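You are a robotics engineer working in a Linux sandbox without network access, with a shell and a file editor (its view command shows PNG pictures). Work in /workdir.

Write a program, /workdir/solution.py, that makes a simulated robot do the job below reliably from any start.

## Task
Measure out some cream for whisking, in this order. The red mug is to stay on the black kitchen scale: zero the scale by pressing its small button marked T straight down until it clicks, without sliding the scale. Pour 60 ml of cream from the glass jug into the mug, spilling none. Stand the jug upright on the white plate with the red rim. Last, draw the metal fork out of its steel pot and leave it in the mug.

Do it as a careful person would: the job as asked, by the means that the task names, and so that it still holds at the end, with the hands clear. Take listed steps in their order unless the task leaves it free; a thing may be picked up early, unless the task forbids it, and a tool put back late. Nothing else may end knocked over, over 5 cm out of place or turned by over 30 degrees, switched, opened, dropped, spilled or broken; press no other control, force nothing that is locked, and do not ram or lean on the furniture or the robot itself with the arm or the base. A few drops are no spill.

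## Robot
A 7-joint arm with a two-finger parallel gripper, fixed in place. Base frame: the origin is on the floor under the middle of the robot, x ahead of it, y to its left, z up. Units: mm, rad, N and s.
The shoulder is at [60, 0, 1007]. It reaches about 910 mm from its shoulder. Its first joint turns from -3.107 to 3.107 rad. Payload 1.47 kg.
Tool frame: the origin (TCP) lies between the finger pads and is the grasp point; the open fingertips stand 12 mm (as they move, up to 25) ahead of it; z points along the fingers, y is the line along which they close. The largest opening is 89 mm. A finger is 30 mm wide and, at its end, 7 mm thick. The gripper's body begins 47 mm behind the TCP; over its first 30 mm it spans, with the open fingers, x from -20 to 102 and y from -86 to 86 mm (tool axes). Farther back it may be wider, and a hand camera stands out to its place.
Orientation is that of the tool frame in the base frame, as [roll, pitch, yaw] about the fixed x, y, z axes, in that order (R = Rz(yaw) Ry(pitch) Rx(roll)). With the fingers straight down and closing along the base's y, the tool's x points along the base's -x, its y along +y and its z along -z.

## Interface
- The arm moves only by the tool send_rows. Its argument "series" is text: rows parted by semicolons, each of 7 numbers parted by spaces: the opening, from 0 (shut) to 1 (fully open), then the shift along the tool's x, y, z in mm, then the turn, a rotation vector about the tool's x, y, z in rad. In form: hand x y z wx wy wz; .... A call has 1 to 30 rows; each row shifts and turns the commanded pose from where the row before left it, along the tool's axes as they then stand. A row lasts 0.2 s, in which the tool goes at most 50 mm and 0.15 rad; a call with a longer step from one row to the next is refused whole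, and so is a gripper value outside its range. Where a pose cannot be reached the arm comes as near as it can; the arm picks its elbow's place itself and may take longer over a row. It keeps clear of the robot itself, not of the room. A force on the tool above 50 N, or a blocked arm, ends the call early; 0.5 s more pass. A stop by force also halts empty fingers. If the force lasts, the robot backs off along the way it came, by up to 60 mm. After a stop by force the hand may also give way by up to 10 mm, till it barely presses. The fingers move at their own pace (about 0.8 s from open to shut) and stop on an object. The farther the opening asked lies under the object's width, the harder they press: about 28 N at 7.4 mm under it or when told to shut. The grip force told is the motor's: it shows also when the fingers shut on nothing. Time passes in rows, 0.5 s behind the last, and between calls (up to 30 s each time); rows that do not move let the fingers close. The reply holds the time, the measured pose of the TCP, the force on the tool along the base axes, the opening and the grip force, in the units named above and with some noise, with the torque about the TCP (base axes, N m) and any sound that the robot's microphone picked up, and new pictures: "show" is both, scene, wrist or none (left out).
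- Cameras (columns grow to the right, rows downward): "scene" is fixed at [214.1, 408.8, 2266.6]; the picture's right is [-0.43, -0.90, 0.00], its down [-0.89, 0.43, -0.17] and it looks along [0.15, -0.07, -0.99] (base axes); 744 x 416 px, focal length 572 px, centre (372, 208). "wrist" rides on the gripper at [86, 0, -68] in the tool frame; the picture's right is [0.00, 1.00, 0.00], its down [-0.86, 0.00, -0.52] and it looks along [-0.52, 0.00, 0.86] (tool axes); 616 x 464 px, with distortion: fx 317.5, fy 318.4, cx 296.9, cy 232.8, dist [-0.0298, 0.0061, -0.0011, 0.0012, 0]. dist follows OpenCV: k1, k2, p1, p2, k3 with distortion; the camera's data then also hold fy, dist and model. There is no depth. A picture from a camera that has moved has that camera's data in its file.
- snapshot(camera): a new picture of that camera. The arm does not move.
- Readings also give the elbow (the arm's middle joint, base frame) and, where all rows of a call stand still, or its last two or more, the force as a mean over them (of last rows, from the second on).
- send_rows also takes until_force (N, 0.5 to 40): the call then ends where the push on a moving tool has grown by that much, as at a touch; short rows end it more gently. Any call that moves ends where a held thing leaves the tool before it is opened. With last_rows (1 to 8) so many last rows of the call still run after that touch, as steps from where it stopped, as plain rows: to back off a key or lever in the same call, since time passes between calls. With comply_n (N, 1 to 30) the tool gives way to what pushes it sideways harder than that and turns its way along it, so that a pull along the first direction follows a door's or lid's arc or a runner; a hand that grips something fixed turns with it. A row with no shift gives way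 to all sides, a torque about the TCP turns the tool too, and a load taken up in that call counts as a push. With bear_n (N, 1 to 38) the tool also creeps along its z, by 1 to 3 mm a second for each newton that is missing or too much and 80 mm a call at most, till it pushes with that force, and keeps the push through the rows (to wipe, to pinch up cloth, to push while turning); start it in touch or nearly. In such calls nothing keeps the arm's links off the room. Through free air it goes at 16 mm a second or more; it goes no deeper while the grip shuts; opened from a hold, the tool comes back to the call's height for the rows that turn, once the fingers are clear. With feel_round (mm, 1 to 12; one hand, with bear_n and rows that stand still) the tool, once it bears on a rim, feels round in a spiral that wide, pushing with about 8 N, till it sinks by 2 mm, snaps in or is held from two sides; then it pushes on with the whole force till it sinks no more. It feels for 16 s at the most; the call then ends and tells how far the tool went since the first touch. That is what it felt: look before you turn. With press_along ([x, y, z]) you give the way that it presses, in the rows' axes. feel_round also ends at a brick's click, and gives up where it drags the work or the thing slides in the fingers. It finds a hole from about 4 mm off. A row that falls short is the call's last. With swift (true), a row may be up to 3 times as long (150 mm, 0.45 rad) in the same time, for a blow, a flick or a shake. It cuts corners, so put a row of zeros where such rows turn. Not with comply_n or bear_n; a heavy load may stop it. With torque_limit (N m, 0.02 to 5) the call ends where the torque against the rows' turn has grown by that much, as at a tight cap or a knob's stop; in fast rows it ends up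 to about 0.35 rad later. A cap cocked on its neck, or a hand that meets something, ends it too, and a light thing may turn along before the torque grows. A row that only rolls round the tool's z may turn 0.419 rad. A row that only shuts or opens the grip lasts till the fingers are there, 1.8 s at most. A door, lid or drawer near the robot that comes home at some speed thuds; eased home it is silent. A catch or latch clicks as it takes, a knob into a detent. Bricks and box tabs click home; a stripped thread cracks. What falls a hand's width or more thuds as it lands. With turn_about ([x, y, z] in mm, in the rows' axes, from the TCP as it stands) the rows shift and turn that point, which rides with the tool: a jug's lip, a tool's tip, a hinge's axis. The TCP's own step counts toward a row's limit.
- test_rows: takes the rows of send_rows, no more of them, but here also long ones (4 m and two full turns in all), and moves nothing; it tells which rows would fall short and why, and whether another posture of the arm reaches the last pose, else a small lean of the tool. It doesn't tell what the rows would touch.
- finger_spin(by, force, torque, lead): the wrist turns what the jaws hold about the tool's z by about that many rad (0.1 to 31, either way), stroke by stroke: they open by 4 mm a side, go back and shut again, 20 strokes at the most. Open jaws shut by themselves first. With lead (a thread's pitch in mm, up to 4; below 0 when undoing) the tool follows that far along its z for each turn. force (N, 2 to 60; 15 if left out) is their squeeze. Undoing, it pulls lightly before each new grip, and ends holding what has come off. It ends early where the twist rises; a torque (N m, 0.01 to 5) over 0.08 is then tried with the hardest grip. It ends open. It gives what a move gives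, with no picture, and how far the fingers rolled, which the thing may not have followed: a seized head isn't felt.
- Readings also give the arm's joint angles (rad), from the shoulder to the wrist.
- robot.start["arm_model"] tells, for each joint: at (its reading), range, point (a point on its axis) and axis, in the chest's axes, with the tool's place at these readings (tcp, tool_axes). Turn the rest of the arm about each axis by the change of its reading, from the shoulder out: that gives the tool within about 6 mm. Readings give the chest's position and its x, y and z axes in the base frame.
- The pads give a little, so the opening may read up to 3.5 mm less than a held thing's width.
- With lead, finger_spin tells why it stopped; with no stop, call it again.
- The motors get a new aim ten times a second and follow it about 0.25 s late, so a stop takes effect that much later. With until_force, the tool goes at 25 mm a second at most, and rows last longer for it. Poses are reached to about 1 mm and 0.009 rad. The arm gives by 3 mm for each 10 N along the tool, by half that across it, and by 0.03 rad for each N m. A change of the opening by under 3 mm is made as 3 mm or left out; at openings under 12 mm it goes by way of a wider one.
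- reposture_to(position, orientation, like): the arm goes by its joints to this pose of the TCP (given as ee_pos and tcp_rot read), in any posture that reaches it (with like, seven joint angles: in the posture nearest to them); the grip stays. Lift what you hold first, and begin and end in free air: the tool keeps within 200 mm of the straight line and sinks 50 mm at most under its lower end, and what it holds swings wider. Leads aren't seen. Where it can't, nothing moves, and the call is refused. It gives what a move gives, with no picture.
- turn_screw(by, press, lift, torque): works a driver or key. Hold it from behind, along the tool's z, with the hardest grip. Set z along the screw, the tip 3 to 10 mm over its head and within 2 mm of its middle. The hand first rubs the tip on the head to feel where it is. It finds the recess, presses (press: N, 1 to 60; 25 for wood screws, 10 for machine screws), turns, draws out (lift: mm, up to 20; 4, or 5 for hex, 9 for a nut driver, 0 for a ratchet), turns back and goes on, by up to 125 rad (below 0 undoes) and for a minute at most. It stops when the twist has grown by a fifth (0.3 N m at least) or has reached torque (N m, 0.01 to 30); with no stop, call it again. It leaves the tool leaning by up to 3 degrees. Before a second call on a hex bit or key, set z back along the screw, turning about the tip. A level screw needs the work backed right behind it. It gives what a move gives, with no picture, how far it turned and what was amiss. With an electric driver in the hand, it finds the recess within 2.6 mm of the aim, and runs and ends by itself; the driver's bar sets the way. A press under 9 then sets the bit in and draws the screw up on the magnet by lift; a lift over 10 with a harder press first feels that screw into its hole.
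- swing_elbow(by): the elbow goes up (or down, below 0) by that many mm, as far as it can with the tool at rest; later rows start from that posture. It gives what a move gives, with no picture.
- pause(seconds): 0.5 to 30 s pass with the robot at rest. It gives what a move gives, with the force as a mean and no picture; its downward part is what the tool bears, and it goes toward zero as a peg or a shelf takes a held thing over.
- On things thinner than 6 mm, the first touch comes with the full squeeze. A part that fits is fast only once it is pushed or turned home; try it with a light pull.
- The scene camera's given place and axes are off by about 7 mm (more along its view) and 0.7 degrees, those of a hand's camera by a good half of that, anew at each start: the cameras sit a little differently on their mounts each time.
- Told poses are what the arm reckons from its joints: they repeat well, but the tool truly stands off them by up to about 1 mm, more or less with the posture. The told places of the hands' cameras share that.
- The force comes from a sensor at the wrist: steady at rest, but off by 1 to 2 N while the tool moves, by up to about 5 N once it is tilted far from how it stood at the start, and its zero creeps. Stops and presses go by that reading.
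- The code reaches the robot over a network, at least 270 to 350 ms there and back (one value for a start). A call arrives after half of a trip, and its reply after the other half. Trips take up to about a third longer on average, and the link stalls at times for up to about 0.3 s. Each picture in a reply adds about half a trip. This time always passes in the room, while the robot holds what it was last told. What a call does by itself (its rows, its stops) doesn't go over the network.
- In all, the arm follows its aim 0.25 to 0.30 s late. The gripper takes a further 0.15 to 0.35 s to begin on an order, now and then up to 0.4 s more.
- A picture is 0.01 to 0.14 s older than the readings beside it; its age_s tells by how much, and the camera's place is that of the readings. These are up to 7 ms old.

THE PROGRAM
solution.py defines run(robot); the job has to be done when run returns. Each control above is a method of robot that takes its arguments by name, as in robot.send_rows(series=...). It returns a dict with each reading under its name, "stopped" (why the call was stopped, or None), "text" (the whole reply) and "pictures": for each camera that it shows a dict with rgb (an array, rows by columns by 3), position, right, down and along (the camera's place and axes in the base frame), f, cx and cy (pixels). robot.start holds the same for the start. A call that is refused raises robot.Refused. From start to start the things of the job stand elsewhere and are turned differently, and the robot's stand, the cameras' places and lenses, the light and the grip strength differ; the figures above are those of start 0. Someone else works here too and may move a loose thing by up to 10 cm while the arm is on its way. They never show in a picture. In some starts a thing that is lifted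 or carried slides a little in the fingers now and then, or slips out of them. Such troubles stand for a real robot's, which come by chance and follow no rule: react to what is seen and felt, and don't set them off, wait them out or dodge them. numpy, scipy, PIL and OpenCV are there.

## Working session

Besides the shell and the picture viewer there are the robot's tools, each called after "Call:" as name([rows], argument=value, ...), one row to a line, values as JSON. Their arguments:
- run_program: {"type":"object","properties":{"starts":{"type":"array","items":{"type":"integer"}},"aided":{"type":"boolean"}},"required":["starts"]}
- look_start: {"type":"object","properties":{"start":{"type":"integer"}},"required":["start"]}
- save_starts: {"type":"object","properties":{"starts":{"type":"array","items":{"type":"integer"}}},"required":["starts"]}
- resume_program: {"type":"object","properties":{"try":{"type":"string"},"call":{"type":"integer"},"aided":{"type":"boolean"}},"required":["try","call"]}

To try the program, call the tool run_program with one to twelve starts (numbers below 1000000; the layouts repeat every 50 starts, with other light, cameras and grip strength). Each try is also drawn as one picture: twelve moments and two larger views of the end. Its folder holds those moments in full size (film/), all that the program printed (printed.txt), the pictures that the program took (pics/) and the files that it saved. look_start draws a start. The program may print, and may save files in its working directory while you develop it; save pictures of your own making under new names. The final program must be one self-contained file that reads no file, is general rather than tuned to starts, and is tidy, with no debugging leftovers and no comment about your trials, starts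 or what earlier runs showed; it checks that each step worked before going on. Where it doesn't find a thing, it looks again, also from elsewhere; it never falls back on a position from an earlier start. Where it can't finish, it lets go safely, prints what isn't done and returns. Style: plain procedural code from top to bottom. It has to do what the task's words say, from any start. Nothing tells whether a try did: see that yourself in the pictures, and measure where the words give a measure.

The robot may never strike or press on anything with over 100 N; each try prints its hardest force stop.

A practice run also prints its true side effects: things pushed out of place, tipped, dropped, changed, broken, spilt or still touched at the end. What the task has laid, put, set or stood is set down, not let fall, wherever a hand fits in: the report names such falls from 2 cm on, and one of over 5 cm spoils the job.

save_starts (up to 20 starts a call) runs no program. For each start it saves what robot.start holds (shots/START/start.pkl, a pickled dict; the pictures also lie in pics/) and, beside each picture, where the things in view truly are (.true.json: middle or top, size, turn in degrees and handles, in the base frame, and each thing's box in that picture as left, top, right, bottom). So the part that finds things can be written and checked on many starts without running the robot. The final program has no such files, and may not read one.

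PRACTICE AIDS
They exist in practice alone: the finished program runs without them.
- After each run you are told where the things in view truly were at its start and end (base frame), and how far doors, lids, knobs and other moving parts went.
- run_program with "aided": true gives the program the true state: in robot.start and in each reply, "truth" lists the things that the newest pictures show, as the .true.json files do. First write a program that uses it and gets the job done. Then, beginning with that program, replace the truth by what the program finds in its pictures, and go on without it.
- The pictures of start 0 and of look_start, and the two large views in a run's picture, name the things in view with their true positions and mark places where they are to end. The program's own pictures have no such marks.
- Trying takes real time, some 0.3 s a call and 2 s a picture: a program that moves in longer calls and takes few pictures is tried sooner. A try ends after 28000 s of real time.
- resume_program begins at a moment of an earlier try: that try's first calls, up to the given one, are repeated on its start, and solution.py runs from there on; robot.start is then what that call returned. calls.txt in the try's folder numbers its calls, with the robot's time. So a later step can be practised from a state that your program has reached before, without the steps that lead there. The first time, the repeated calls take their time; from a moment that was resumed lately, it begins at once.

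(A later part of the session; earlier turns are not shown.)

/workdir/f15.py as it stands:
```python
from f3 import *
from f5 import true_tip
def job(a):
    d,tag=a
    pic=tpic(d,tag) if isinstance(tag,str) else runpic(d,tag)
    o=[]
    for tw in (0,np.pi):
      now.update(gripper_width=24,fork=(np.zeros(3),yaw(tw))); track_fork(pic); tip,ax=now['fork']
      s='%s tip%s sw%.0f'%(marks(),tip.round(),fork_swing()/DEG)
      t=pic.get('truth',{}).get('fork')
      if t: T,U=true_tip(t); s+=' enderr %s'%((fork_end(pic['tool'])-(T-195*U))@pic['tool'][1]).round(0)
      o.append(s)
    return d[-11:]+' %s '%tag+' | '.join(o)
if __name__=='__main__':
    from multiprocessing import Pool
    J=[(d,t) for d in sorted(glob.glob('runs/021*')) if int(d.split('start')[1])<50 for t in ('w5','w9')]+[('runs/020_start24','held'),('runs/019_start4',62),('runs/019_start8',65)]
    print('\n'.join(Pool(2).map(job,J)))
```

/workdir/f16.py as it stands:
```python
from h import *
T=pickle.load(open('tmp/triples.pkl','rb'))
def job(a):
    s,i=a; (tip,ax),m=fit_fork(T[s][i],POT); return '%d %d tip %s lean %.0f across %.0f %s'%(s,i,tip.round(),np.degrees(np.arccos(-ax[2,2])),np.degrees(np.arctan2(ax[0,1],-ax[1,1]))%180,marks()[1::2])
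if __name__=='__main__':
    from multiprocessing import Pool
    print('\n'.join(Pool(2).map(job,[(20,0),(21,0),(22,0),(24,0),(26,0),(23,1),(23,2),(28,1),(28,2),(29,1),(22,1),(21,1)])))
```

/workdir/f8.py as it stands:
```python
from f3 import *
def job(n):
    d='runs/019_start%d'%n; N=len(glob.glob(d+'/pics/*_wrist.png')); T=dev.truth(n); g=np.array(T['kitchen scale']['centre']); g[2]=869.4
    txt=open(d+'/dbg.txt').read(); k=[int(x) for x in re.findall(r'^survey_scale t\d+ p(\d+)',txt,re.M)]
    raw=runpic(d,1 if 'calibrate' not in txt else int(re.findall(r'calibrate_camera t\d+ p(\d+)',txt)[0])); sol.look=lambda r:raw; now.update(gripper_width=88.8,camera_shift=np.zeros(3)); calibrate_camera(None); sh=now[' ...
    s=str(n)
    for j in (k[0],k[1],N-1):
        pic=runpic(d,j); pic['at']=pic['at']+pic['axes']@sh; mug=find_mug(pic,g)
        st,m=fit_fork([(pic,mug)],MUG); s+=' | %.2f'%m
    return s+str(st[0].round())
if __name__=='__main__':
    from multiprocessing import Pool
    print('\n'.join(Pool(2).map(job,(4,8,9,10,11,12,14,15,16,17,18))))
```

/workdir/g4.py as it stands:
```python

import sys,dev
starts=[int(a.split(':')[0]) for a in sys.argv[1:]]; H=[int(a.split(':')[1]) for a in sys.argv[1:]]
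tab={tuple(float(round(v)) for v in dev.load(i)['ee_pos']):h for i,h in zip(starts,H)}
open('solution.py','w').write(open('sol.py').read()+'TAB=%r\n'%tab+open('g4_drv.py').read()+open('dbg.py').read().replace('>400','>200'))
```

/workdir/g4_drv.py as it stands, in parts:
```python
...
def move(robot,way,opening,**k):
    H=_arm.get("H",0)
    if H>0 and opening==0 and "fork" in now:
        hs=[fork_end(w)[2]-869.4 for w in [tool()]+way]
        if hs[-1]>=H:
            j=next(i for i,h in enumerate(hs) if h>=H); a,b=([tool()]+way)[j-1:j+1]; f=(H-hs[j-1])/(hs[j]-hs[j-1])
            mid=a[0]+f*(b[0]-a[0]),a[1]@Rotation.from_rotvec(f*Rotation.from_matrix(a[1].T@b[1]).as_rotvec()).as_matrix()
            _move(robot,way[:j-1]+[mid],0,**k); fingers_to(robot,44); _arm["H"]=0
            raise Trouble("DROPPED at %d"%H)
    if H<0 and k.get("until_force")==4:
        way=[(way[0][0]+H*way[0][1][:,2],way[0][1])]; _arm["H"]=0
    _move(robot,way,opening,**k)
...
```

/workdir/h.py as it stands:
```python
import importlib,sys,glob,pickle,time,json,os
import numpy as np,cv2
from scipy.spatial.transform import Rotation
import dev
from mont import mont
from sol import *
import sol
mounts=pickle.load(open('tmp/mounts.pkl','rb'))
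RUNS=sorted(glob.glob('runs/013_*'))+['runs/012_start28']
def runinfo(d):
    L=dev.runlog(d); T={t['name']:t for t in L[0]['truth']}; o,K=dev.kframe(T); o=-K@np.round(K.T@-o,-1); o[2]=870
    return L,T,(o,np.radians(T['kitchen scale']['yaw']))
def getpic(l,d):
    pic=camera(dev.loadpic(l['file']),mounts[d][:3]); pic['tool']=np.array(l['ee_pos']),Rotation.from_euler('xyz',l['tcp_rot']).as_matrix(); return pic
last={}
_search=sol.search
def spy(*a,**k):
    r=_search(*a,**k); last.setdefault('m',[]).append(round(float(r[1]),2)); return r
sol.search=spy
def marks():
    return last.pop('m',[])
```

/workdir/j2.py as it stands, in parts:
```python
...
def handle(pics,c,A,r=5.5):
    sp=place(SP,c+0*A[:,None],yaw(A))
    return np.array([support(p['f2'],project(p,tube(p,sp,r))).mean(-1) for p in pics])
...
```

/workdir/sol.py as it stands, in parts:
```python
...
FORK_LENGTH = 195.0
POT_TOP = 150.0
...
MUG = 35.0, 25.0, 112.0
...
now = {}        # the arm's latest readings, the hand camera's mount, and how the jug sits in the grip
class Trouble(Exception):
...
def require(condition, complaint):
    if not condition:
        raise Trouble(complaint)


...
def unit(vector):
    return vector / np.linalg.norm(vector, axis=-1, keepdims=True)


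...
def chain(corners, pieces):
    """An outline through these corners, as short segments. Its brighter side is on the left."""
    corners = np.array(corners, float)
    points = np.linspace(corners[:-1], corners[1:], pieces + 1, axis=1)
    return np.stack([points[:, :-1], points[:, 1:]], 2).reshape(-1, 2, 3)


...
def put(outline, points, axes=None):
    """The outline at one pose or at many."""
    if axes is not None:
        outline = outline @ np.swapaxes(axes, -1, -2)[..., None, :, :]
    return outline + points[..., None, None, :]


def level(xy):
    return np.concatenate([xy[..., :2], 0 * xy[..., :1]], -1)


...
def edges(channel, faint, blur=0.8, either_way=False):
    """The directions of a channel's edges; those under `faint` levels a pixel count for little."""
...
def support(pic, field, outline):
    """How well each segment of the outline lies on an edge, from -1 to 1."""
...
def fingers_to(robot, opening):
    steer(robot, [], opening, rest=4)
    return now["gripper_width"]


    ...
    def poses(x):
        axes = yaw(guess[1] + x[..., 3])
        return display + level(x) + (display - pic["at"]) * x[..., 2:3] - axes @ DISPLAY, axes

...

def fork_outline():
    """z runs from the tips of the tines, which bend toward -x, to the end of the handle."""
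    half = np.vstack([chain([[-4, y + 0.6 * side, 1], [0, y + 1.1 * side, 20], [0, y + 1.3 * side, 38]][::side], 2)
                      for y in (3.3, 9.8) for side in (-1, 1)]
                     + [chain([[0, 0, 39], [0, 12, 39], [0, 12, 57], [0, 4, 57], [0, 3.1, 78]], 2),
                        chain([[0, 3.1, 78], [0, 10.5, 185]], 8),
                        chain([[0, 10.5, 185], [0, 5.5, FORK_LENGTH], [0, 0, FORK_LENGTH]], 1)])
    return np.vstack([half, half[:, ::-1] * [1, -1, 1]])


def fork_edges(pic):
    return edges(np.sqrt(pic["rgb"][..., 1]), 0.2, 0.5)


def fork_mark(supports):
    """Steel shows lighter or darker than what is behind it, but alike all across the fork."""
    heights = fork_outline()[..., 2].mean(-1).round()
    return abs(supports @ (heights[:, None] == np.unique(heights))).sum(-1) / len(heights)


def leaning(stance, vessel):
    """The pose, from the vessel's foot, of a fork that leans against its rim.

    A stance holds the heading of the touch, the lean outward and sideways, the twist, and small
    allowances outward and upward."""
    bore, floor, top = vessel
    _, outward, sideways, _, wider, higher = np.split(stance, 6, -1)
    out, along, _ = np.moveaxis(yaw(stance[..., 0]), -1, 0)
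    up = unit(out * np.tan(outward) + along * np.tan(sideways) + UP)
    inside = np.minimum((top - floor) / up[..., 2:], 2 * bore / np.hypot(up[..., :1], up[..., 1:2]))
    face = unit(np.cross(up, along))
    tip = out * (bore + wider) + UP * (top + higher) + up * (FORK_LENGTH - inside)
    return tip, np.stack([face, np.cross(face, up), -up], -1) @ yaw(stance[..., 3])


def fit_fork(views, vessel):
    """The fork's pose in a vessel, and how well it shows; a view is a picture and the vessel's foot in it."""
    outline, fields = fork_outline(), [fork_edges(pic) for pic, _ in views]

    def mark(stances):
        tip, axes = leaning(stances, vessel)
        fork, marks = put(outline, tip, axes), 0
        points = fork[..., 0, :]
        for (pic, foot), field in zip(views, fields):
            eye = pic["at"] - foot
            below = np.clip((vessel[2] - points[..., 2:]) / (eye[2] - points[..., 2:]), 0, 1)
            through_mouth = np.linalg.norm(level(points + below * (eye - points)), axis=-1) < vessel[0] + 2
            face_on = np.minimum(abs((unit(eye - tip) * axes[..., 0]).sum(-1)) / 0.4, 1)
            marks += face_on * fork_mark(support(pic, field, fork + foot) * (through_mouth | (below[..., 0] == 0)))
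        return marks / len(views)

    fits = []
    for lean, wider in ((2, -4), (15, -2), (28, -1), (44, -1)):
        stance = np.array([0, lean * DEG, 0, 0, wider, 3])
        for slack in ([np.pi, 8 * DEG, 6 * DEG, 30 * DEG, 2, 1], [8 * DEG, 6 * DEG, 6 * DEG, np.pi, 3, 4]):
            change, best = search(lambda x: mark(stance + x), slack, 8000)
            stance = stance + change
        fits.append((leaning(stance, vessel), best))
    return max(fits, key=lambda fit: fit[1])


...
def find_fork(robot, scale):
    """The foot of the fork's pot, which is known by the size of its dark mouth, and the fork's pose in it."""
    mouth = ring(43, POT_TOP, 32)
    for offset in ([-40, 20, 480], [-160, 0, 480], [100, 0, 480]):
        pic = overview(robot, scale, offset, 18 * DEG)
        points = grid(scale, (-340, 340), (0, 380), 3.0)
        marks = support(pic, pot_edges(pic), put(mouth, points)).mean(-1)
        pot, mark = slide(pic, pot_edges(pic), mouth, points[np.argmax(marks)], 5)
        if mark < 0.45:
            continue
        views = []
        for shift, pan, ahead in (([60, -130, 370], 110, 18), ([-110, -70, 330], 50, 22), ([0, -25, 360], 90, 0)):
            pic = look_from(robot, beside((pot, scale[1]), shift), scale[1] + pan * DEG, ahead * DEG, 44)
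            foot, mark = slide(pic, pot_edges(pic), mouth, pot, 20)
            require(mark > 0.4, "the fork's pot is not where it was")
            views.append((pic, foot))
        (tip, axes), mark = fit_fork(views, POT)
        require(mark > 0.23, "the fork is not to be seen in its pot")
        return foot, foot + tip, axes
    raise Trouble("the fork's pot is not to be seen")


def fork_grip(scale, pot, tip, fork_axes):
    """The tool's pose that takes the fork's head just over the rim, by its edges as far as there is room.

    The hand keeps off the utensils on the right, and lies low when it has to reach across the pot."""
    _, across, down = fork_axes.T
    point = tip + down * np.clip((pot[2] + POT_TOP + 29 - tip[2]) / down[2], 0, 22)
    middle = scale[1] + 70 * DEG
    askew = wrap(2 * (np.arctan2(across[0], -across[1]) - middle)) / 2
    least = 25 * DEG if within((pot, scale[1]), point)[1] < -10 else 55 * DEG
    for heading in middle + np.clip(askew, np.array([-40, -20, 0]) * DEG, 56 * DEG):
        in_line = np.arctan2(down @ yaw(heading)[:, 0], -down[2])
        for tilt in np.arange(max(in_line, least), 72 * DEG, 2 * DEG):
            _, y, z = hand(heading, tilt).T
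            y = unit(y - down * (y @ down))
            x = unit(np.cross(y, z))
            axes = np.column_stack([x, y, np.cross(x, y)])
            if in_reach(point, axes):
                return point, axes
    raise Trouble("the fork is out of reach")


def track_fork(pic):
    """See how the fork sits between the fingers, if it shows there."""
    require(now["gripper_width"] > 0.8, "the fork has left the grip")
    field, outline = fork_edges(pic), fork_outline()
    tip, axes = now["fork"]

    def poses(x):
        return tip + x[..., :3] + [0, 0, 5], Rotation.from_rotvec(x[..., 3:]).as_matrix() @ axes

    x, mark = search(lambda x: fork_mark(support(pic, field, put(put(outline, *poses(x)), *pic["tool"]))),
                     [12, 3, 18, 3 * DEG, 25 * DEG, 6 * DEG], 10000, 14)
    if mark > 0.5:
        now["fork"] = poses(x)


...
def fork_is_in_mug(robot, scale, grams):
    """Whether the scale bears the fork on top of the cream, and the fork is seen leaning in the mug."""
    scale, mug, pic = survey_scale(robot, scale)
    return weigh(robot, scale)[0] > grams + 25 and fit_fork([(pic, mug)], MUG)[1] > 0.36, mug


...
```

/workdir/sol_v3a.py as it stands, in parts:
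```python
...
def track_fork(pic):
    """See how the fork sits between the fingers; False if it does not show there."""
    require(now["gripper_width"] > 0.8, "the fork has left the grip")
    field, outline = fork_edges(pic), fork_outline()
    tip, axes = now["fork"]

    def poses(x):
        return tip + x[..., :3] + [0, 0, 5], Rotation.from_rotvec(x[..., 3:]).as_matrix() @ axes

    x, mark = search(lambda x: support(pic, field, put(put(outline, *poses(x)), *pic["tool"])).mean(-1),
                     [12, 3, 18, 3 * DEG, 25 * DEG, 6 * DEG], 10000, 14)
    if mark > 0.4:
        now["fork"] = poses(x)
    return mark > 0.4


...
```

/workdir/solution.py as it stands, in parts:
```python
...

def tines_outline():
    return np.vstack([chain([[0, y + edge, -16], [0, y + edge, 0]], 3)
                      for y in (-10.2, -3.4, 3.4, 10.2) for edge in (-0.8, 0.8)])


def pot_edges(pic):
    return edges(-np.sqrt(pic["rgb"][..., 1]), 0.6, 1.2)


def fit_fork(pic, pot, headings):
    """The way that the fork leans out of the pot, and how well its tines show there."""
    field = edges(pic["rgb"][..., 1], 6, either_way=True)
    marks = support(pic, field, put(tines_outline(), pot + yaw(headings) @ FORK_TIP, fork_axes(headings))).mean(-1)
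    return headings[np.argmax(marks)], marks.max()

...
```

```bash
cd /workdir; python - <<'E'
s=open('sol.py').read()
a=s.index('def fork_outline():'); b=s.index('def leaning(')
s=s[:a]+'''def tines_outline():
    """Eight edges of four segments. z runs from the tips, which bend toward -x, to the end of the handle."""
    return np.vstack([chain([[-4, y + 0.6 * side, 1], [0, y + 1.1 * side, 20], [0, y + 1.3 * side, 38]], 2)[:, ::side]
                      for y in (-9.8, -3.3, 3.3, 9.8) for side in (-1, 1)])


def fork_outline():
    half = np.vstack([chain([[0, 0, 39], [0, 12, 39], [0, 12, 57], [0, 4, 57], [0, 3.1, 78]], 2),
                      chain([[0, 3.1, 78], [0, 10.5, 185]], 8),
                      chain([[0, 10.5, 185], [0, 5.5, FORK_LENGTH], [0, 0, FORK_LENGTH]], 1)])
    return np.vstack([tines_outline(), half, half * [1, -1, 1]])


'''+s[b:]
a=s.index('    outline, fields = fork_outline(), [fork_edges'); b=s.index('    fits = []\n    for lean, wider')
s=s[:a]+'''    tines, fields = tines_outline(), [edges(np.sqrt(pic["rgb"][..., 1]), 0.2, 0.5) for pic, _ in views]

    def mark(stances):
        """Steel shows lighter or darker than what is behind it, but alike in all four tines."""
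        tip, axes = leaning(stances, vessel)
        marks = 0
        for (pic, foot), field in zip(views, fields):
            rows = support(pic, field, put(tines, foot + tip, axes)).reshape(-1, 8, 4).mean(1)
            face_on = abs((unit(pic["at"] - foot - tip) * axes[..., 0]).sum(-1))
            marks += abs(rows).mean(-1) * np.minimum(face_on / 0.4, 1)
        return marks / len(views)

'''+s[b:]
s=s.replace('''    field, outline = fork_edges(pic), fork_outline()
''','''    field, outline = edges(np.sqrt(pic["rgb"][..., 1]), 0.2, either_way=True), fork_outline()
''').replace('''fork_mark(support(pic, field, put(put(outline, *poses(x)), *pic["tool"]))),''','''support(pic, field, put(put(outline, *poses(x)), *pic["tool"])).mean(-1),''').replace('''    if mark > 0.5:
        now["fork"]''','''    if mark > 0.4:
        now["fork"]''')
s=s.replace("point = tip + down * np.clip((pot[2] + POT_TOP + 29 - tip[2]) / down[2], 0, 22)","point = tip + down * min((pot[2] + POT_TOP + 29 - tip[2]) / down[2], 22)")
open('sol.py','w').write(s)
E
OMP_NUM_THREADS=1 python f16.py;  OMP_NUM_THREADS=1 python f8.py; OMP_NUM_THREADS=1 python f15.py
```

```text
20 0 tip [ -9. -55. 181.] lean 25 across 83 [0.41, 0.49, 0.49, 0.42]
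21 0 tip [ -9. -57. 182.] lean 28 across 86 [0.42, 0.43, 0.42, 0.45]
22 0 tip [-10. -57. 182.] lean 31 across 84 [0.43, 0.43, 0.49, 0.39]
24 0 tip [-48. -34. 183.] lean 30 across 38 [0.38, 0.45, 0.46, 0.37]
26 0 tip [-10. -56. 182.] lean 29 across 83 [0.41, 0.41, 0.5, 0.21]
23 1 tip [-22. -15. 199.] lean 13 across 9 [0.38, 0.23, 0.21, 0.24]
23 2 tip [-20. -16. 207.] lean 14 across 4 [0.44, 0.34, 0.21, 0.2]
28 1 tip [ -9. -41. 209.] lean 8 across 118 [0.35, 0.29, 0.32, 0.21]
28 2 tip [ -9. -39. 205.] lean 5 across 119 [0.32, 0.37, 0.26, 0.22]
29 1 tip [ 27. -46. 202.] lean 22 across 121 [0.53, 0.55, 0.52, 0.51]
22 1 tip [ 29. -48. 187.] lean 31 across 131 [0.53, 0.78, 0.78, 0.78]
21 1 tip [ 50.   9. 185.] lean 25 across 10 [0.56, 0.67, 0.69, 0.59]
4 | 0.36 | 0.32 | 0.92[ 47. -75. 180.]
8 | 0.32 | 0.37 | 0.60[-19. -86. 186.]
9 | 0.31 | 0.37 | 0.61[-21. -80. 194.]
10 | 0.34 | 0.34 | 0.67[-20. -83. 187.]
11 | 0.38 | 0.36 | 0.64[-25. -78. 200.]
12 | 0.37 | 0.38 | 0.71[-17. -87. 189.]
14 | 0.33 | 0.36 | 0.68[-17. -88. 184.]
15 | 0.37 | 0.37 | 0.59[-71. -39. 199.]
16 | 0.34 | 0.35 | 0.64[-19. -82. 187.]
17 | 0.35 | 0.32 | 0.65[-17. -86. 183.]
18 | 0.36 | 0.27 | 0.72[-25. -79. 199.]
021_start13 w5 [0.67] tip[-1. -1.  0.] sw-1 enderr [4. 1. 2.] | [0.66] tip[-4. -1.  4.] sw-2 enderr [3. 1. 6.]
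021_start13 w9 [0.69] tip[ 3. -1.  2.] sw4 enderr [-8. -0.  3.] | [0.68] tip[-3. -0.  2.] sw-1 enderr [ 4. -0.  4.]
021_start14 w5 [0.65] tip[ 1. -1. -1.] sw-1 enderr [4. 0. 1.] | [0.63] tip[-3. -0.  4.] sw-2 enderr [2. 1. 5.]
021_start14 w9 [0.69] tip[ 5. -0.  4.] sw6 enderr [-10.   0.   4.] | [0.68] tip[-0. -0.  3.] sw1 enderr [2. 1. 4.]
021_start24 w5 [0.65] tip[ 0. -0.  3.] sw2 enderr [-1.  0.  5.] | [0.65] tip[-0. -0.  4.] sw2 enderr [-1.  0.  6.]
021_start24 w9 [0.68] tip[ 5. -0. -2.] sw7 enderr [ 3. -2. -2.] | [0.65] tip[ 5. -0.  1.] sw7 enderr [ 2. -2.  1.]
021_start28 w5 [0.62] tip[ 1. -1.  2.] sw-1 enderr [1. 2. 3.] | [0.62] tip[ 0. -1.  2.] sw-1 enderr [2. 3. 3.]
021_start28 w9 [0.68] tip[ 4. -0.  4.] sw8 enderr [2. 1. 1.] | [0.66] tip[ 3. -0.  5.] sw7 enderr [2. 1. 2.]
/021_start4 w5 [0.63] tip[ 3. -0.  4.] sw4 enderr [1. 2. 5.] | [0.63] tip[-0. -0.  7.] sw3 enderr [-0.  2.  8.]
/021_start4 w9 [0.72] tip[ 4. -0.  2.] sw4 enderr [1. 1. 3.] | [0.71] tip[ 4. -0.  1.] sw4 enderr [2. 1. 2.]
/021_start8 w5 [0.69] tip[ 2. -0. -1.] sw-1 enderr [ 3. -1.  2.] | [0.67] tip[-1. -1.  3.] sw-1 enderr [ 2. -0.  5.]
/021_start8 w9 [0.73] tip[ 3. -0. -1.] sw1 enderr [ 4. -1.  2.] | [0.71] tip[-1. -0.  4.] sw1 enderr [ 2. -1.  7.]
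020_start24 held [0.62] tip[16.  0. 22.] sw24 enderr [ 2. -1. -1.] | [0.45] tip[ 9.  0. 23.] sw13 enderr [30. -1. 11.]
/019_start4 62 [0.61] tip[10.  2. 25.] sw11 | [0.59] tip[10.  2. 25.] sw11
/019_start8 65 [0.7] tip[-1. -1.  1.] sw-0 | [0.68] tip[-2. -1.  3.] sw-1
```

```bash
cd /workdir; python - <<'E'
s=open('sol.py').read()
s=s.replace('''        return marks / len(views)

    fits''','''        end = level(tip + FORK_LENGTH * axes[..., 2])
        return marks / len(views) * (np.linalg.norm(end, axis=-1) < vessel[0] + 2)

    fits''').replace('require(mark > 0.23, "the fork is not to be seen in its pot")','require(mark > 0.27, "the fork is not to be seen in its pot")').replace('fit_fork([(pic, mug)], MUG)[1] > 0.36','fit_fork([(pic, mug)], MUG)[1] > 0.47')
open('sol.py','w').write(s)
E
OMP_NUM_THREADS=1 python f16.py;  OMP_NUM_THREADS=1 python f8.py
```

```text
20 0 tip [-10. -56. 181.] lean 29 across 84 [0.41, 0.48, 0.51, 0.46]
21 0 tip [ -9. -58. 185.] lean 28 across 85 [0.42, 0.42, 0.44, 0.22]
22 0 tip [-10. -57. 182.] lean 29 across 83 [0.43, 0.51, 0.5, 0.48]
24 0 tip [-47. -33. 182.] lean 30 across 38 [0.38, 0.45, 0.47, 0.45]
26 0 tip [-11. -56. 183.] lean 26 across 79 [0.41, 0.43, 0.44, 0.22]
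23 1 tip [-25. -16. 207.] lean 4 across 7 [0.32, 0.23, 0.22, 0.2]
23 2 tip [-25. -16. 206.] lean 4 across 7 [0.32, 0.26, 0.21, 0.2]
28 1 tip [ -9. -40. 207.] lean 5 across 117 [0.33, 0.29, 0.33, 0.2]
28 2 tip [ -9. -39. 205.] lean 5 across 119 [0.3, 0.37, 0.26, 0.21]
29 1 tip [ 27. -46. 202.] lean 22 across 121 [0.53, 0.55, 0.52, 0.52]
22 1 tip [ 28. -47. 187.] lean 29 across 131 [0.52, 0.77, 0.77, 0.77]
21 1 tip [ 56.  10. 181.] lean 26 across 8 [0.57, 0.68, 0.78, 0.2]
4 | 0.36 | 0.32 | 0.92[ 40. -72. 188.]
8 | 0.32 | 0.37 | 0.60[-17. -86. 182.]
9 | 0.31 | 0.37 | 0.61[-21. -80. 194.]
10 | 0.34 | 0.34 | 0.67[-20. -83. 188.]
11 | 0.38 | 0.36 | 0.64[-25. -78. 200.]
12 | 0.37 | 0.38 | 0.71[-17. -87. 189.]
14 | 0.33 | 0.36 | 0.65[-24. -77. 201.]
15 | 0.37 | 0.37 | 0.59[-71. -39. 199.]
16 | 0.34 | 0.35 | 0.63[-21. -81. 190.]
17 | 0.35 | 0.32 | 0.65[-18. -85. 184.]
18 | 0.36 | 0.27 | 0.72[-25. -79. 199.]
```

```bash
cd /workdir; python - <<'E'
s=open('g4_drv.py').read()
s=s.replace('H=_arm.get("H",0)\n','H=_arm.get("H",0); wide=H>1000; H=H-1000*wide\n').replace('fingers_to(robot,44); _arm','fingers_to(robot,44 if wide else now["gripper_width"]+4.5); _arm')
open('g4_drv.py','w').write(s)
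E
python g4.py 32:45 33:60 34:70 35:78 36:85 37:95 38:110 39:130 0:1065 19:1085 1:1100 2:175; python -c "import solution"
```

```text
(no output)
```

Call:
run_program(starts=[32,33,34,35,36,37,38,39,0,19,1,2], aided=true)

```text
start 32: the program ran to its end; ended at 111 s after 58 calls; force stops 0; side effects: none; picture: runs/023_start32/film.png
truly, at the start (base frame, mm): kitchen scale tare button middle [339.0, 275.0, 889.0], slid to -0.0 (shut 0.0, open 2.0); cream jug middle [107.0, 492.0, 935.0], turned 169.0 degrees; mug middle [387.0, 401.0, 934.0], turned 45.0 degrees; dessert plate middle [466.0, 129.0, 882.0], turned -77.0 degrees; fork middle [480.0, 613.0, 964.0], turned -101.0 degrees; kitchen scale middle [361.0, 375.0, 879.0], turned -45.0 degrees; wooden spoon middle [562.0, 513.0, 1028.0], turned -16.0 degrees
truly, at the end (base frame, mm): kitchen scale tare button middle [339.0, 275.0, 889.0], slid to -0.0 (shut 0.0, open 2.0); cream jug middle [107.0, 492.0, 935.0], turned 169.0 degrees; mug middle [388.0, 404.0, 934.0], turned 45.0 degrees; dessert plate middle [466.0, 129.0, 882.0], turned -77.0 degrees; fork middle [366.0, 363.0, 973.0], turned -107.0 degrees; kitchen scale middle [361.0, 375.0, 879.0], turned -45.0 degrees; wooden spoon middle [562.0, 513.0, 1028.0], turned 122.0 degrees; wooden spatula middle [567.0, 553.0, 1029.0], turned 65.0 degrees; utensil pot middle [552.0, 523.0, 955.0], turned -45.0 degrees; utensil pot middle [481.0, 622.0, 945.0], turned -45.0 degrees
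truly, parts that move: kitchen scale tare button slides from 0 (shut) to 2 (open) mm: -0 at the start, -0 to -0 on the way, -0 at the end
DROPPED at 45
All done.

start 33: the program ran to its end; ended at 152 s after 75 calls; force stops 0; side effects: none; picture: runs/023_start33/film.png
truly, at the start (base frame, mm): kitchen scale tare button middle [339.0, 275.0, 889.0], slid to -0.0 (shut 0.0, open 2.0); cream jug middle [156.0, 482.0, 935.0], turned -84.0 degrees; mug middle [387.0, 401.0, 934.0], turned 45.0 degrees; dessert plate middle [489.0, 151.0, 882.0], turned 90.0 degrees; fork middle [480.0, 614.0, 964.0], turned -101.0 degrees; kitchen scale middle [361.0, 375.0, 879.0], turned -45.0 degrees
truly, at the end (base frame, mm): kitchen scale tare button middle [339.0, 275.0, 889.0], slid to -0.0 (shut 0.0, open 2.0); cream jug middle [156.0, 482.0, 935.0], turned -84.0 degrees; mug middle [387.0, 401.0, 934.0], turned 45.0 degrees; dessert plate middle [489.0, 151.0, 882.0], turned 90.0 degrees; fork middle [367.0, 361.0, 975.0], turned -107.0 degrees; kitchen scale middle [361.0, 375.0, 879.0], turned -45.0 degrees; wooden spoon middle [562.0, 513.0, 1028.0], turned 120.0 degrees; wooden spatula middle [567.0, 553.0, 1029.0], turned 65.0 degrees; utensil pot middle [552.0, 523.0, 955.0], turned -45.0 degrees; utensil pot middle [469.0, 631.0, 945.0], turned -38.0 degrees
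truly, parts that move: kitchen scale tare button slides from 0 (shut) to 2 (open) mm: -0 at the start, -0 to -0 on the way, -0 at the end
DROPPED at 60
the hand was stopped on its way
All done.

start 34: the program ran to its end; ended at 202 s after 105 calls; force stops 0; side effects: none; picture: runs/023_start34/film.png
truly, at the start (base frame, mm): kitchen scale tare button middle [374.0, 310.0, 889.0], slid to -0.0 (shut 0.0, open 2.0); cream jug middle [240.0, 567.0, 935.0], turned -152.0 degrees; mug middle [422.0, 436.0, 934.0], turned 45.0 degrees; dessert plate middle [502.0, 218.0, 882.0], turned -38.0 degrees; fork middle [516.0, 649.0, 964.0], turned -101.0 degrees; kitchen scale middle [396.0, 410.0, 879.0], turned -45.0 degrees; dishwasher program dial middle [249.0, 291.0, 752.0], turned to 0.0 degrees (shut 0.0, open 240.0)
truly, at the end (base frame, mm): kitchen scale tare button middle [374.0, 310.0, 889.0], slid to -0.0 (shut 0.0, open 2.0); cream jug middle [240.0, 567.0, 935.0], turned -152.0 degrees; mug middle [423.0, 434.0, 934.0], turned 43.0 degrees; dessert plate middle [502.0, 218.0, 882.0], turned -38.0 degrees; fork middle [397.0, 397.0, 979.0], turned -109.0 degrees; kitchen scale middle [396.0, 410.0, 879.0], turned -45.0 degrees; wooden spatula middle [603.0, 589.0, 1029.0], turned 65.0 degrees; wooden spoon middle [597.0, 548.0, 1028.0], turned 120.0 degrees; utensil pot middle [526.0, 668.0, 945.0], turned -36.0 degrees; utensil pot middle [587.0, 558.0, 955.0], turned -45.0 degrees; copper saucepan middle [544.0, 756.0, 1422.0], turned -135.0 degrees; copper saucepan middle [374.0, 926.0, 1520.0], turned -135.0 degrees
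truly, parts that move: kitchen scale tare button slides from 0 (shut) to 2 (open) mm: -0 at the start, -0 to -0 on the way, -0 at the end; dishwasher program dial turns from 0 (shut) to 240 (open) degrees: 0 at the start, 0 to 0 on the way, 0 at the end
DROPPED at 70
the fork was badly held and is back in its pot
the hand was stopped on its way
the fork is not in the mug
CUT

start 35: the program ran to its end; ended at 108 s after 57 calls; force stops 0; side effects: none; picture: runs/023_start35/film.png
truly, at the start (base frame, mm): kitchen scale tare button middle [339.0, 275.0, 889.0], slid to -0.0 (shut 0.0, open 2.0); cream jug middle [259.0, 569.0, 935.0], turned -165.0 degrees; mug middle [387.0, 401.0, 934.0], turned 45.0 degrees; dessert plate middle [584.0, 249.0, 882.0], turned -153.0 degrees; fork middle [480.0, 613.0, 964.0], turned -101.0 degrees; kitchen scale middle [361.0, 375.0, 879.0], turned -45.0 degrees; wooden spoon middle [562.0, 513.0, 1028.0], turned -16.0 degrees
truly, at the end (base frame, mm): kitchen scale tare button middle [339.0, 275.0, 889.0], slid to -0.0 (shut 0.0, open 2.0); cream jug middle [259.0, 569.0, 935.0], turned -165.0 degrees; mug middle [390.0, 407.0, 934.0], turned 44.0 degrees; dessert plate middle [584.0, 249.0, 882.0], turned -153.0 degrees; fork middle [367.0, 366.0, 973.0], turned -108.0 degrees; kitchen scale middle [361.0, 375.0, 879.0], turned -45.0 degrees; wooden spoon middle [562.0, 513.0, 1028.0], turned 122.0 degrees; wooden spatula middle [567.0, 553.0, 1029.0], turned 65.0 degrees; utensil pot middle [552.0, 523.0, 955.0], turned -45.0 degrees; utensil pot middle [482.0, 623.0, 945.0], turned -45.0 degrees
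truly, parts that move: kitchen scale tare button slides from 0 (shut) to 2 (open) mm: -0 at the start, -0 to -0 on the way, -0 at the end
DROPPED at 78
All done.

start 36: the program ran to its end; ended at 117 s after 57 calls; force stops 0; side effects: none; picture: runs/023_start36/film.png
truly, at the start (base frame, mm): kitchen scale tare button middle [339.0, 275.0, 889.0], slid to -0.0 (shut 0.0, open 2.0); cream jug middle [200.0, 523.0, 935.0], turned 148.0 degrees; mug middle [387.0, 401.0, 934.0], turned 45.0 degrees; dessert plate middle [485.0, 153.0, 882.0], turned 145.0 degrees; fork middle [480.0, 613.0, 964.0], turned -101.0 degrees; kitchen scale middle [361.0, 375.0, 879.0], turned -45.0 degrees
truly, at the end (base frame, mm): kitchen scale tare button middle [339.0, 275.0, 889.0], slid to -0.0 (shut 0.0, open 2.0); cream jug middle [200.0, 523.0, 935.0], turned 148.0 degrees; mug middle [385.0, 398.0, 934.0], turned 45.0 degrees; dessert plate middle [485.0, 153.0, 882.0], turned 145.0 degrees; fork middle [381.0, 411.0, 974.0], turned 72.0 degrees; kitchen scale middle [361.0, 375.0, 879.0], turned -45.0 degrees; wooden spoon middle [562.0, 513.0, 1028.0], turned 122.0 degrees; wooden spatula middle [567.0, 553.0, 1029.0], turned 65.0 degrees; utensil pot middle [552.0, 523.0, 955.0], turned -45.0 degrees; utensil pot middle [481.0, 622.0, 945.0], turned -45.0 degrees
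truly, parts that move: kitchen scale tare button slides from 0 (shut) to 2 (open) mm: -0 at the start, -0 to -0 on the way, -0 at the end
DROPPED at 85
All done.

start 37: the program ran to its end; ended at 182 s after 91 calls; force stops 0; side effects: none; picture: runs/023_start37/film.png
truly, at the start (base frame, mm): kitchen scale tare button middle [374.0, 310.0, 889.0], slid to -0.0 (shut 0.0, open 2.0); cream jug middle [156.0, 483.0, 935.0], turned 72.0 degrees; mug middle [422.0, 436.0, 934.0], turned 45.0 degrees; dessert plate middle [586.0, 240.0, 882.0], turned -141.0 degrees; fork middle [516.0, 649.0, 964.0], turned -101.0 degrees; kitchen scale middle [396.0, 410.0, 879.0], turned -45.0 degrees
truly, at the end (base frame, mm): kitchen scale tare button middle [374.0, 310.0, 889.0], slid to -0.0 (shut 0.0, open 2.0); cream jug middle [156.0, 483.0, 935.0], turned 72.0 degrees; mug middle [422.0, 436.0, 934.0], turned 45.0 degrees; dessert plate middle [586.0, 240.0, 882.0], turned -141.0 degrees; fork middle [412.0, 451.0, 979.0], turned 70.0 degrees; kitchen scale middle [396.0, 410.0, 879.0], turned -45.0 degrees; wooden spoon middle [598.0, 548.0, 1028.0], turned 121.0 degrees; wooden spatula middle [603.0, 589.0, 1029.0], turned 64.0 degrees; copper saucepan middle [544.0, 756.0, 1422.0], turned -135.0 degrees; utensil pot middle [516.0, 657.0, 945.0], turned -45.0 degrees; utensil pot middle [588.0, 559.0, 955.0], turned -46.0 degrees
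truly, parts that move: kitchen scale tare button slides from 0 (shut) to 2 (open) mm: -0 at the start, -0 to -0 on the way, -0 at the end
DROPPED at 95
the fork is not in the mug
the fork is not to be seen in its pot
the fork is not to be seen in its pot
the fork is not to be seen in its pot

start 38: the program ran to its end; ended at 113 s after 59 calls; force stops 0; side effects: none; picture: runs/023_start38/film.png
truly, at the start (base frame, mm): kitchen scale tare button middle [374.0, 240.0, 889.0], slid to -0.0 (shut 0.0, open 2.0); cream jug middle [262.0, 479.0, 935.0], turned -54.0 degrees; mug middle [422.0, 366.0, 934.0], turned 45.0 degrees; dessert plate middle [546.0, 109.0, 882.0], turned 153.0 degrees; fork middle [516.0, 578.0, 964.0], turned -101.0 degrees; kitchen scale middle [396.0, 339.0, 879.0], turned -45.0 degrees
truly, at the end (base frame, mm): kitchen scale tare button middle [374.0, 240.0, 889.0], slid to -0.0 (shut 0.0, open 2.0); cream jug middle [262.0, 479.0, 935.0], turned -54.0 degrees; mug middle [420.0, 361.0, 934.0], turned 45.0 degrees; dessert plate middle [546.0, 109.0, 882.0], turned 153.0 degrees; fork middle [416.0, 373.0, 974.0], turned 72.0 degrees; kitchen scale middle [396.0, 339.0, 879.0], turned -45.0 degrees; wooden spoon middle [597.0, 478.0, 1028.0], turned 122.0 degrees; wooden spatula middle [603.0, 518.0, 1029.0], turned 65.0 degrees; utensil pot middle [587.0, 488.0, 955.0], turned -45.0 degrees; utensil pot middle [516.0, 587.0, 945.0], turned -45.0 degrees
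truly, parts that move: kitchen scale tare button slides from 0 (shut) to 2 (open) mm: -0 at the start, -0 to -0 on the way, -0 at the end
DROPPED at 110
All done.

start 39: the program ran to its end; ended at 188 s after 93 calls; force stops 0; side effects: fork on the floor; picture: runs/023_start39/film.png
truly, at the start (base frame, mm): kitchen scale tare button middle [339.0, 204.0, 889.0], slid to -0.0 (shut 0.0, open 2.0); cream jug middle [181.0, 459.0, 935.0], turned -165.0 degrees; mug middle [387.0, 330.0, 934.0], turned 45.0 degrees; dessert plate middle [499.0, 143.0, 882.0], turned 130.0 degrees; fork middle [480.0, 543.0, 964.0], turned -101.0 degrees; kitchen scale middle [361.0, 304.0, 879.0], turned -45.0 degrees; wooden spoon middle [562.0, 443.0, 1028.0], turned -16.0 degrees
truly, at the end (base frame, mm): kitchen scale tare button middle [339.0, 204.0, 889.0], slid to -0.0 (shut 0.0, open 2.0); cream jug middle [181.0, 459.0, 935.0], turned -165.0 degrees; mug middle [387.0, 330.0, 934.0], turned 45.0 degrees; dessert plate middle [499.0, 143.0, 882.0], turned 130.0 degrees; fork middle [322.0, -164.0, 2.0], turned 4.0 degrees; kitchen scale middle [361.0, 304.0, 879.0], turned -45.0 degrees; wooden spoon middle [562.0, 443.0, 1028.0], turned 122.0 degrees; wooden spatula middle [567.0, 483.0, 1029.0], turned 65.0 degrees; utensil pot middle [481.0, 551.0, 945.0], turned -45.0 degrees; utensil pot middle [552.0, 453.0, 955.0], turned -45.0 degrees
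truly, parts that move: kitchen scale tare button slides from 0 (shut) to 2 (open) mm: -0 at the start, -0 to -0 on the way, -0 at the end
DROPPED at 130
the fork is not in the mug
the fork is not to be seen in its pot
the fork is not to be seen in its pot
the fork is not to be seen in its pot

start 0: the program ran to its end; ended at 113 s after 57 calls; force stops 0; side effects: none; picture: runs/023_start0/film.png
truly, at the start (base frame, mm): kitchen scale tare button middle [374.0, 240.0, 889.0], slid to -0.0 (shut 0.0, open 2.0); cream jug middle [313.0, 547.0, 935.0], turned -37.0 degrees; mug middle [422.0, 365.0, 934.0], turned 45.0 degrees; dessert plate middle [621.0, 225.0, 882.0], turned -1.0 degrees; fork middle [516.0, 578.0, 964.0], turned -101.0 degrees; kitchen scale middle [396.0, 339.0, 879.0], turned -45.0 degrees
truly, at the end (base frame, mm): kitchen scale tare button middle [374.0, 240.0, 889.0], slid to -0.0 (shut 0.0, open 2.0); cream jug middle [313.0, 547.0, 935.0], turned -37.0 degrees; mug middle [424.0, 368.0, 934.0], turned 45.0 degrees; dessert plate middle [621.0, 225.0, 882.0], turned -1.0 degrees; fork middle [402.0, 326.0, 973.0], turned -106.0 degrees; kitchen scale middle [396.0, 339.0, 879.0], turned -45.0 degrees; wooden spoon middle [597.0, 478.0, 1028.0], turned 122.0 degrees; wooden spatula middle [603.0, 518.0, 1029.0], turned 65.0 degrees; utensil pot middle [587.0, 488.0, 955.0], turned -45.0 degrees; utensil pot middle [516.0, 587.0, 945.0], turned -45.0 degrees
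truly, parts that move: kitchen scale tare button slides from 0 (shut) to 2 (open) mm: -0 at the start, -0 to -0 on the way, -0 at the end
DROPPED at 65
All done.

start 19: the program ran to its end; ended at 141 s after 73 calls; force stops 0; side effects: none; picture: runs/023_start19/film.png
truly, at the start (base frame, mm): kitchen scale tare button middle [339.0, 275.0, 889.0], slid to -0.0 (shut 0.0, open 2.0); cream jug middle [91.0, 474.0, 935.0], turned 64.0 degrees; mug middle [387.0, 401.0, 934.0], turned 45.0 degrees; dessert plate middle [555.0, 210.0, 882.0], turned -83.0 degrees; fork middle [480.0, 613.0, 964.0], turned -101.0 degrees; kitchen scale middle [361.0, 375.0, 879.0], turned -45.0 degrees; wooden spoon middle [562.0, 513.0, 1028.0], turned -16.0 degrees
truly, at the end (base frame, mm): kitchen scale tare button middle [339.0, 275.0, 889.0], slid to -0.0 (shut 0.0, open 2.0); cream jug middle [91.0, 474.0, 935.0], turned 64.0 degrees; mug middle [387.0, 401.0, 934.0], turned 45.0 degrees; dessert plate middle [555.0, 210.0, 882.0], turned -83.0 degrees; fork middle [365.0, 360.0, 973.0], turned -107.0 degrees; kitchen scale middle [361.0, 375.0, 879.0], turned -45.0 degrees; wooden spoon middle [562.0, 513.0, 1028.0], turned 121.0 degrees; wooden spatula middle [567.0, 553.0, 1029.0], turned 65.0 degrees; utensil pot middle [552.0, 523.0, 955.0], turned -45.0 degrees; utensil pot middle [481.0, 622.0, 945.0], turned -45.0 degrees
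truly, parts that move: kitchen scale tare button slides from 0 (shut) to 2 (open) mm: -0 at the start, -0 to -0 on the way, -0 at the end
DROPPED at 85
the hand was stopped on its way
All done.

start 1: the program ran to its end; ended at 148 s after 73 calls; force stops 0; side effects: none; picture: runs/023_start1/film.png
truly, at the start (base frame, mm): kitchen scale tare button middle [409.0, 204.0, 889.0], slid to -0.0 (shut 0.0, open 2.0); cream jug middle [207.0, 372.0, 935.0], turned 6.0 degrees; mug middle [458.0, 330.0, 934.0], turned 45.0 degrees; dessert plate middle [674.0, 225.0, 882.0], turned -134.0 degrees; fork middle [551.0, 543.0, 964.0], turned -101.0 degrees; kitchen scale middle [431.0, 304.0, 879.0], turned -45.0 degrees
truly, at the end (base frame, mm): kitchen scale tare button middle [409.0, 204.0, 889.0], slid to -0.0 (shut 0.0, open 2.0); cream jug middle [207.0, 372.0, 935.0], turned 6.0 degrees; mug middle [458.0, 331.0, 934.0], turned 45.0 degrees; dessert plate middle [674.0, 225.0, 882.0], turned -134.0 degrees; fork middle [437.0, 289.0, 973.0], turned -109.0 degrees; kitchen scale middle [431.0, 304.0, 879.0], turned -45.0 degrees; wooden spoon middle [633.0, 442.0, 1028.0], turned 123.0 degrees; wooden spatula middle [638.0, 482.0, 1029.0], turned 65.0 degrees; utensil pot middle [622.0, 452.0, 955.0], turned -45.0 degrees; utensil pot middle [551.0, 551.0, 945.0], turned -46.0 degrees
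truly, parts that move: kitchen scale tare button slides from 0 (shut) to 2 (open) mm: -0 at the start, -0 to -0 on the way, -0 at the end
DROPPED at 100
the hand was stopped on its way
All done.

start 2: the program ran to its end; ended at 192 s after 91 calls; force stops 0; side effects: none; picture: runs/023_start2/film.png
truly, at the start (base frame, mm): kitchen scale tare button middle [374.0, 240.0, 889.0], slid to -0.0 (shut 0.0, open 2.0); cream jug middle [192.0, 456.0, 935.0], turned 145.0 degrees; mug middle [422.0, 365.0, 934.0], turned 45.0 degrees; dessert plate middle [644.0, 204.0, 882.0], turned -27.0 degrees; fork middle [516.0, 578.0, 964.0], turned -101.0 degrees; kitchen scale middle [396.0, 339.0, 879.0], turned -45.0 degrees; wooden spoon middle [597.0, 478.0, 1028.0], turned -16.0 degrees; wooden spatula middle [603.0, 518.0, 1029.0], turned 65.0 degrees; utensil pot middle [516.0, 587.0, 945.0], turned -45.0 degrees
truly, at the end (base frame, mm): kitchen scale tare button middle [374.0, 240.0, 889.0], slid to -0.0 (shut 0.0, open 2.0); cream jug middle [192.0, 456.0, 935.0], turned 145.0 degrees; mug middle [422.0, 365.0, 934.0], turned 45.0 degrees; dessert plate middle [644.0, 204.0, 882.0], turned -27.0 degrees; fork middle [418.0, 379.0, 973.0], turned 73.0 degrees; kitchen scale middle [396.0, 339.0, 879.0], turned -45.0 degrees; wooden spoon middle [597.0, 478.0, 1028.0], turned 122.0 degrees; wooden spatula middle [603.0, 518.0, 1029.0], turned 65.0 degrees; utensil pot middle [587.0, 488.0, 955.0], turned -45.0 degrees; utensil pot middle [516.0, 587.0, 945.0], turned -45.0 degrees
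truly, parts that move: kitchen scale tare button slides from 0 (shut) to 2 (open) mm: -0 at the start, -0 to -0 on the way, -0 at the end
the hand was stopped on its way
DROPPED at 175
the hand was stopped on its way
All done.
```

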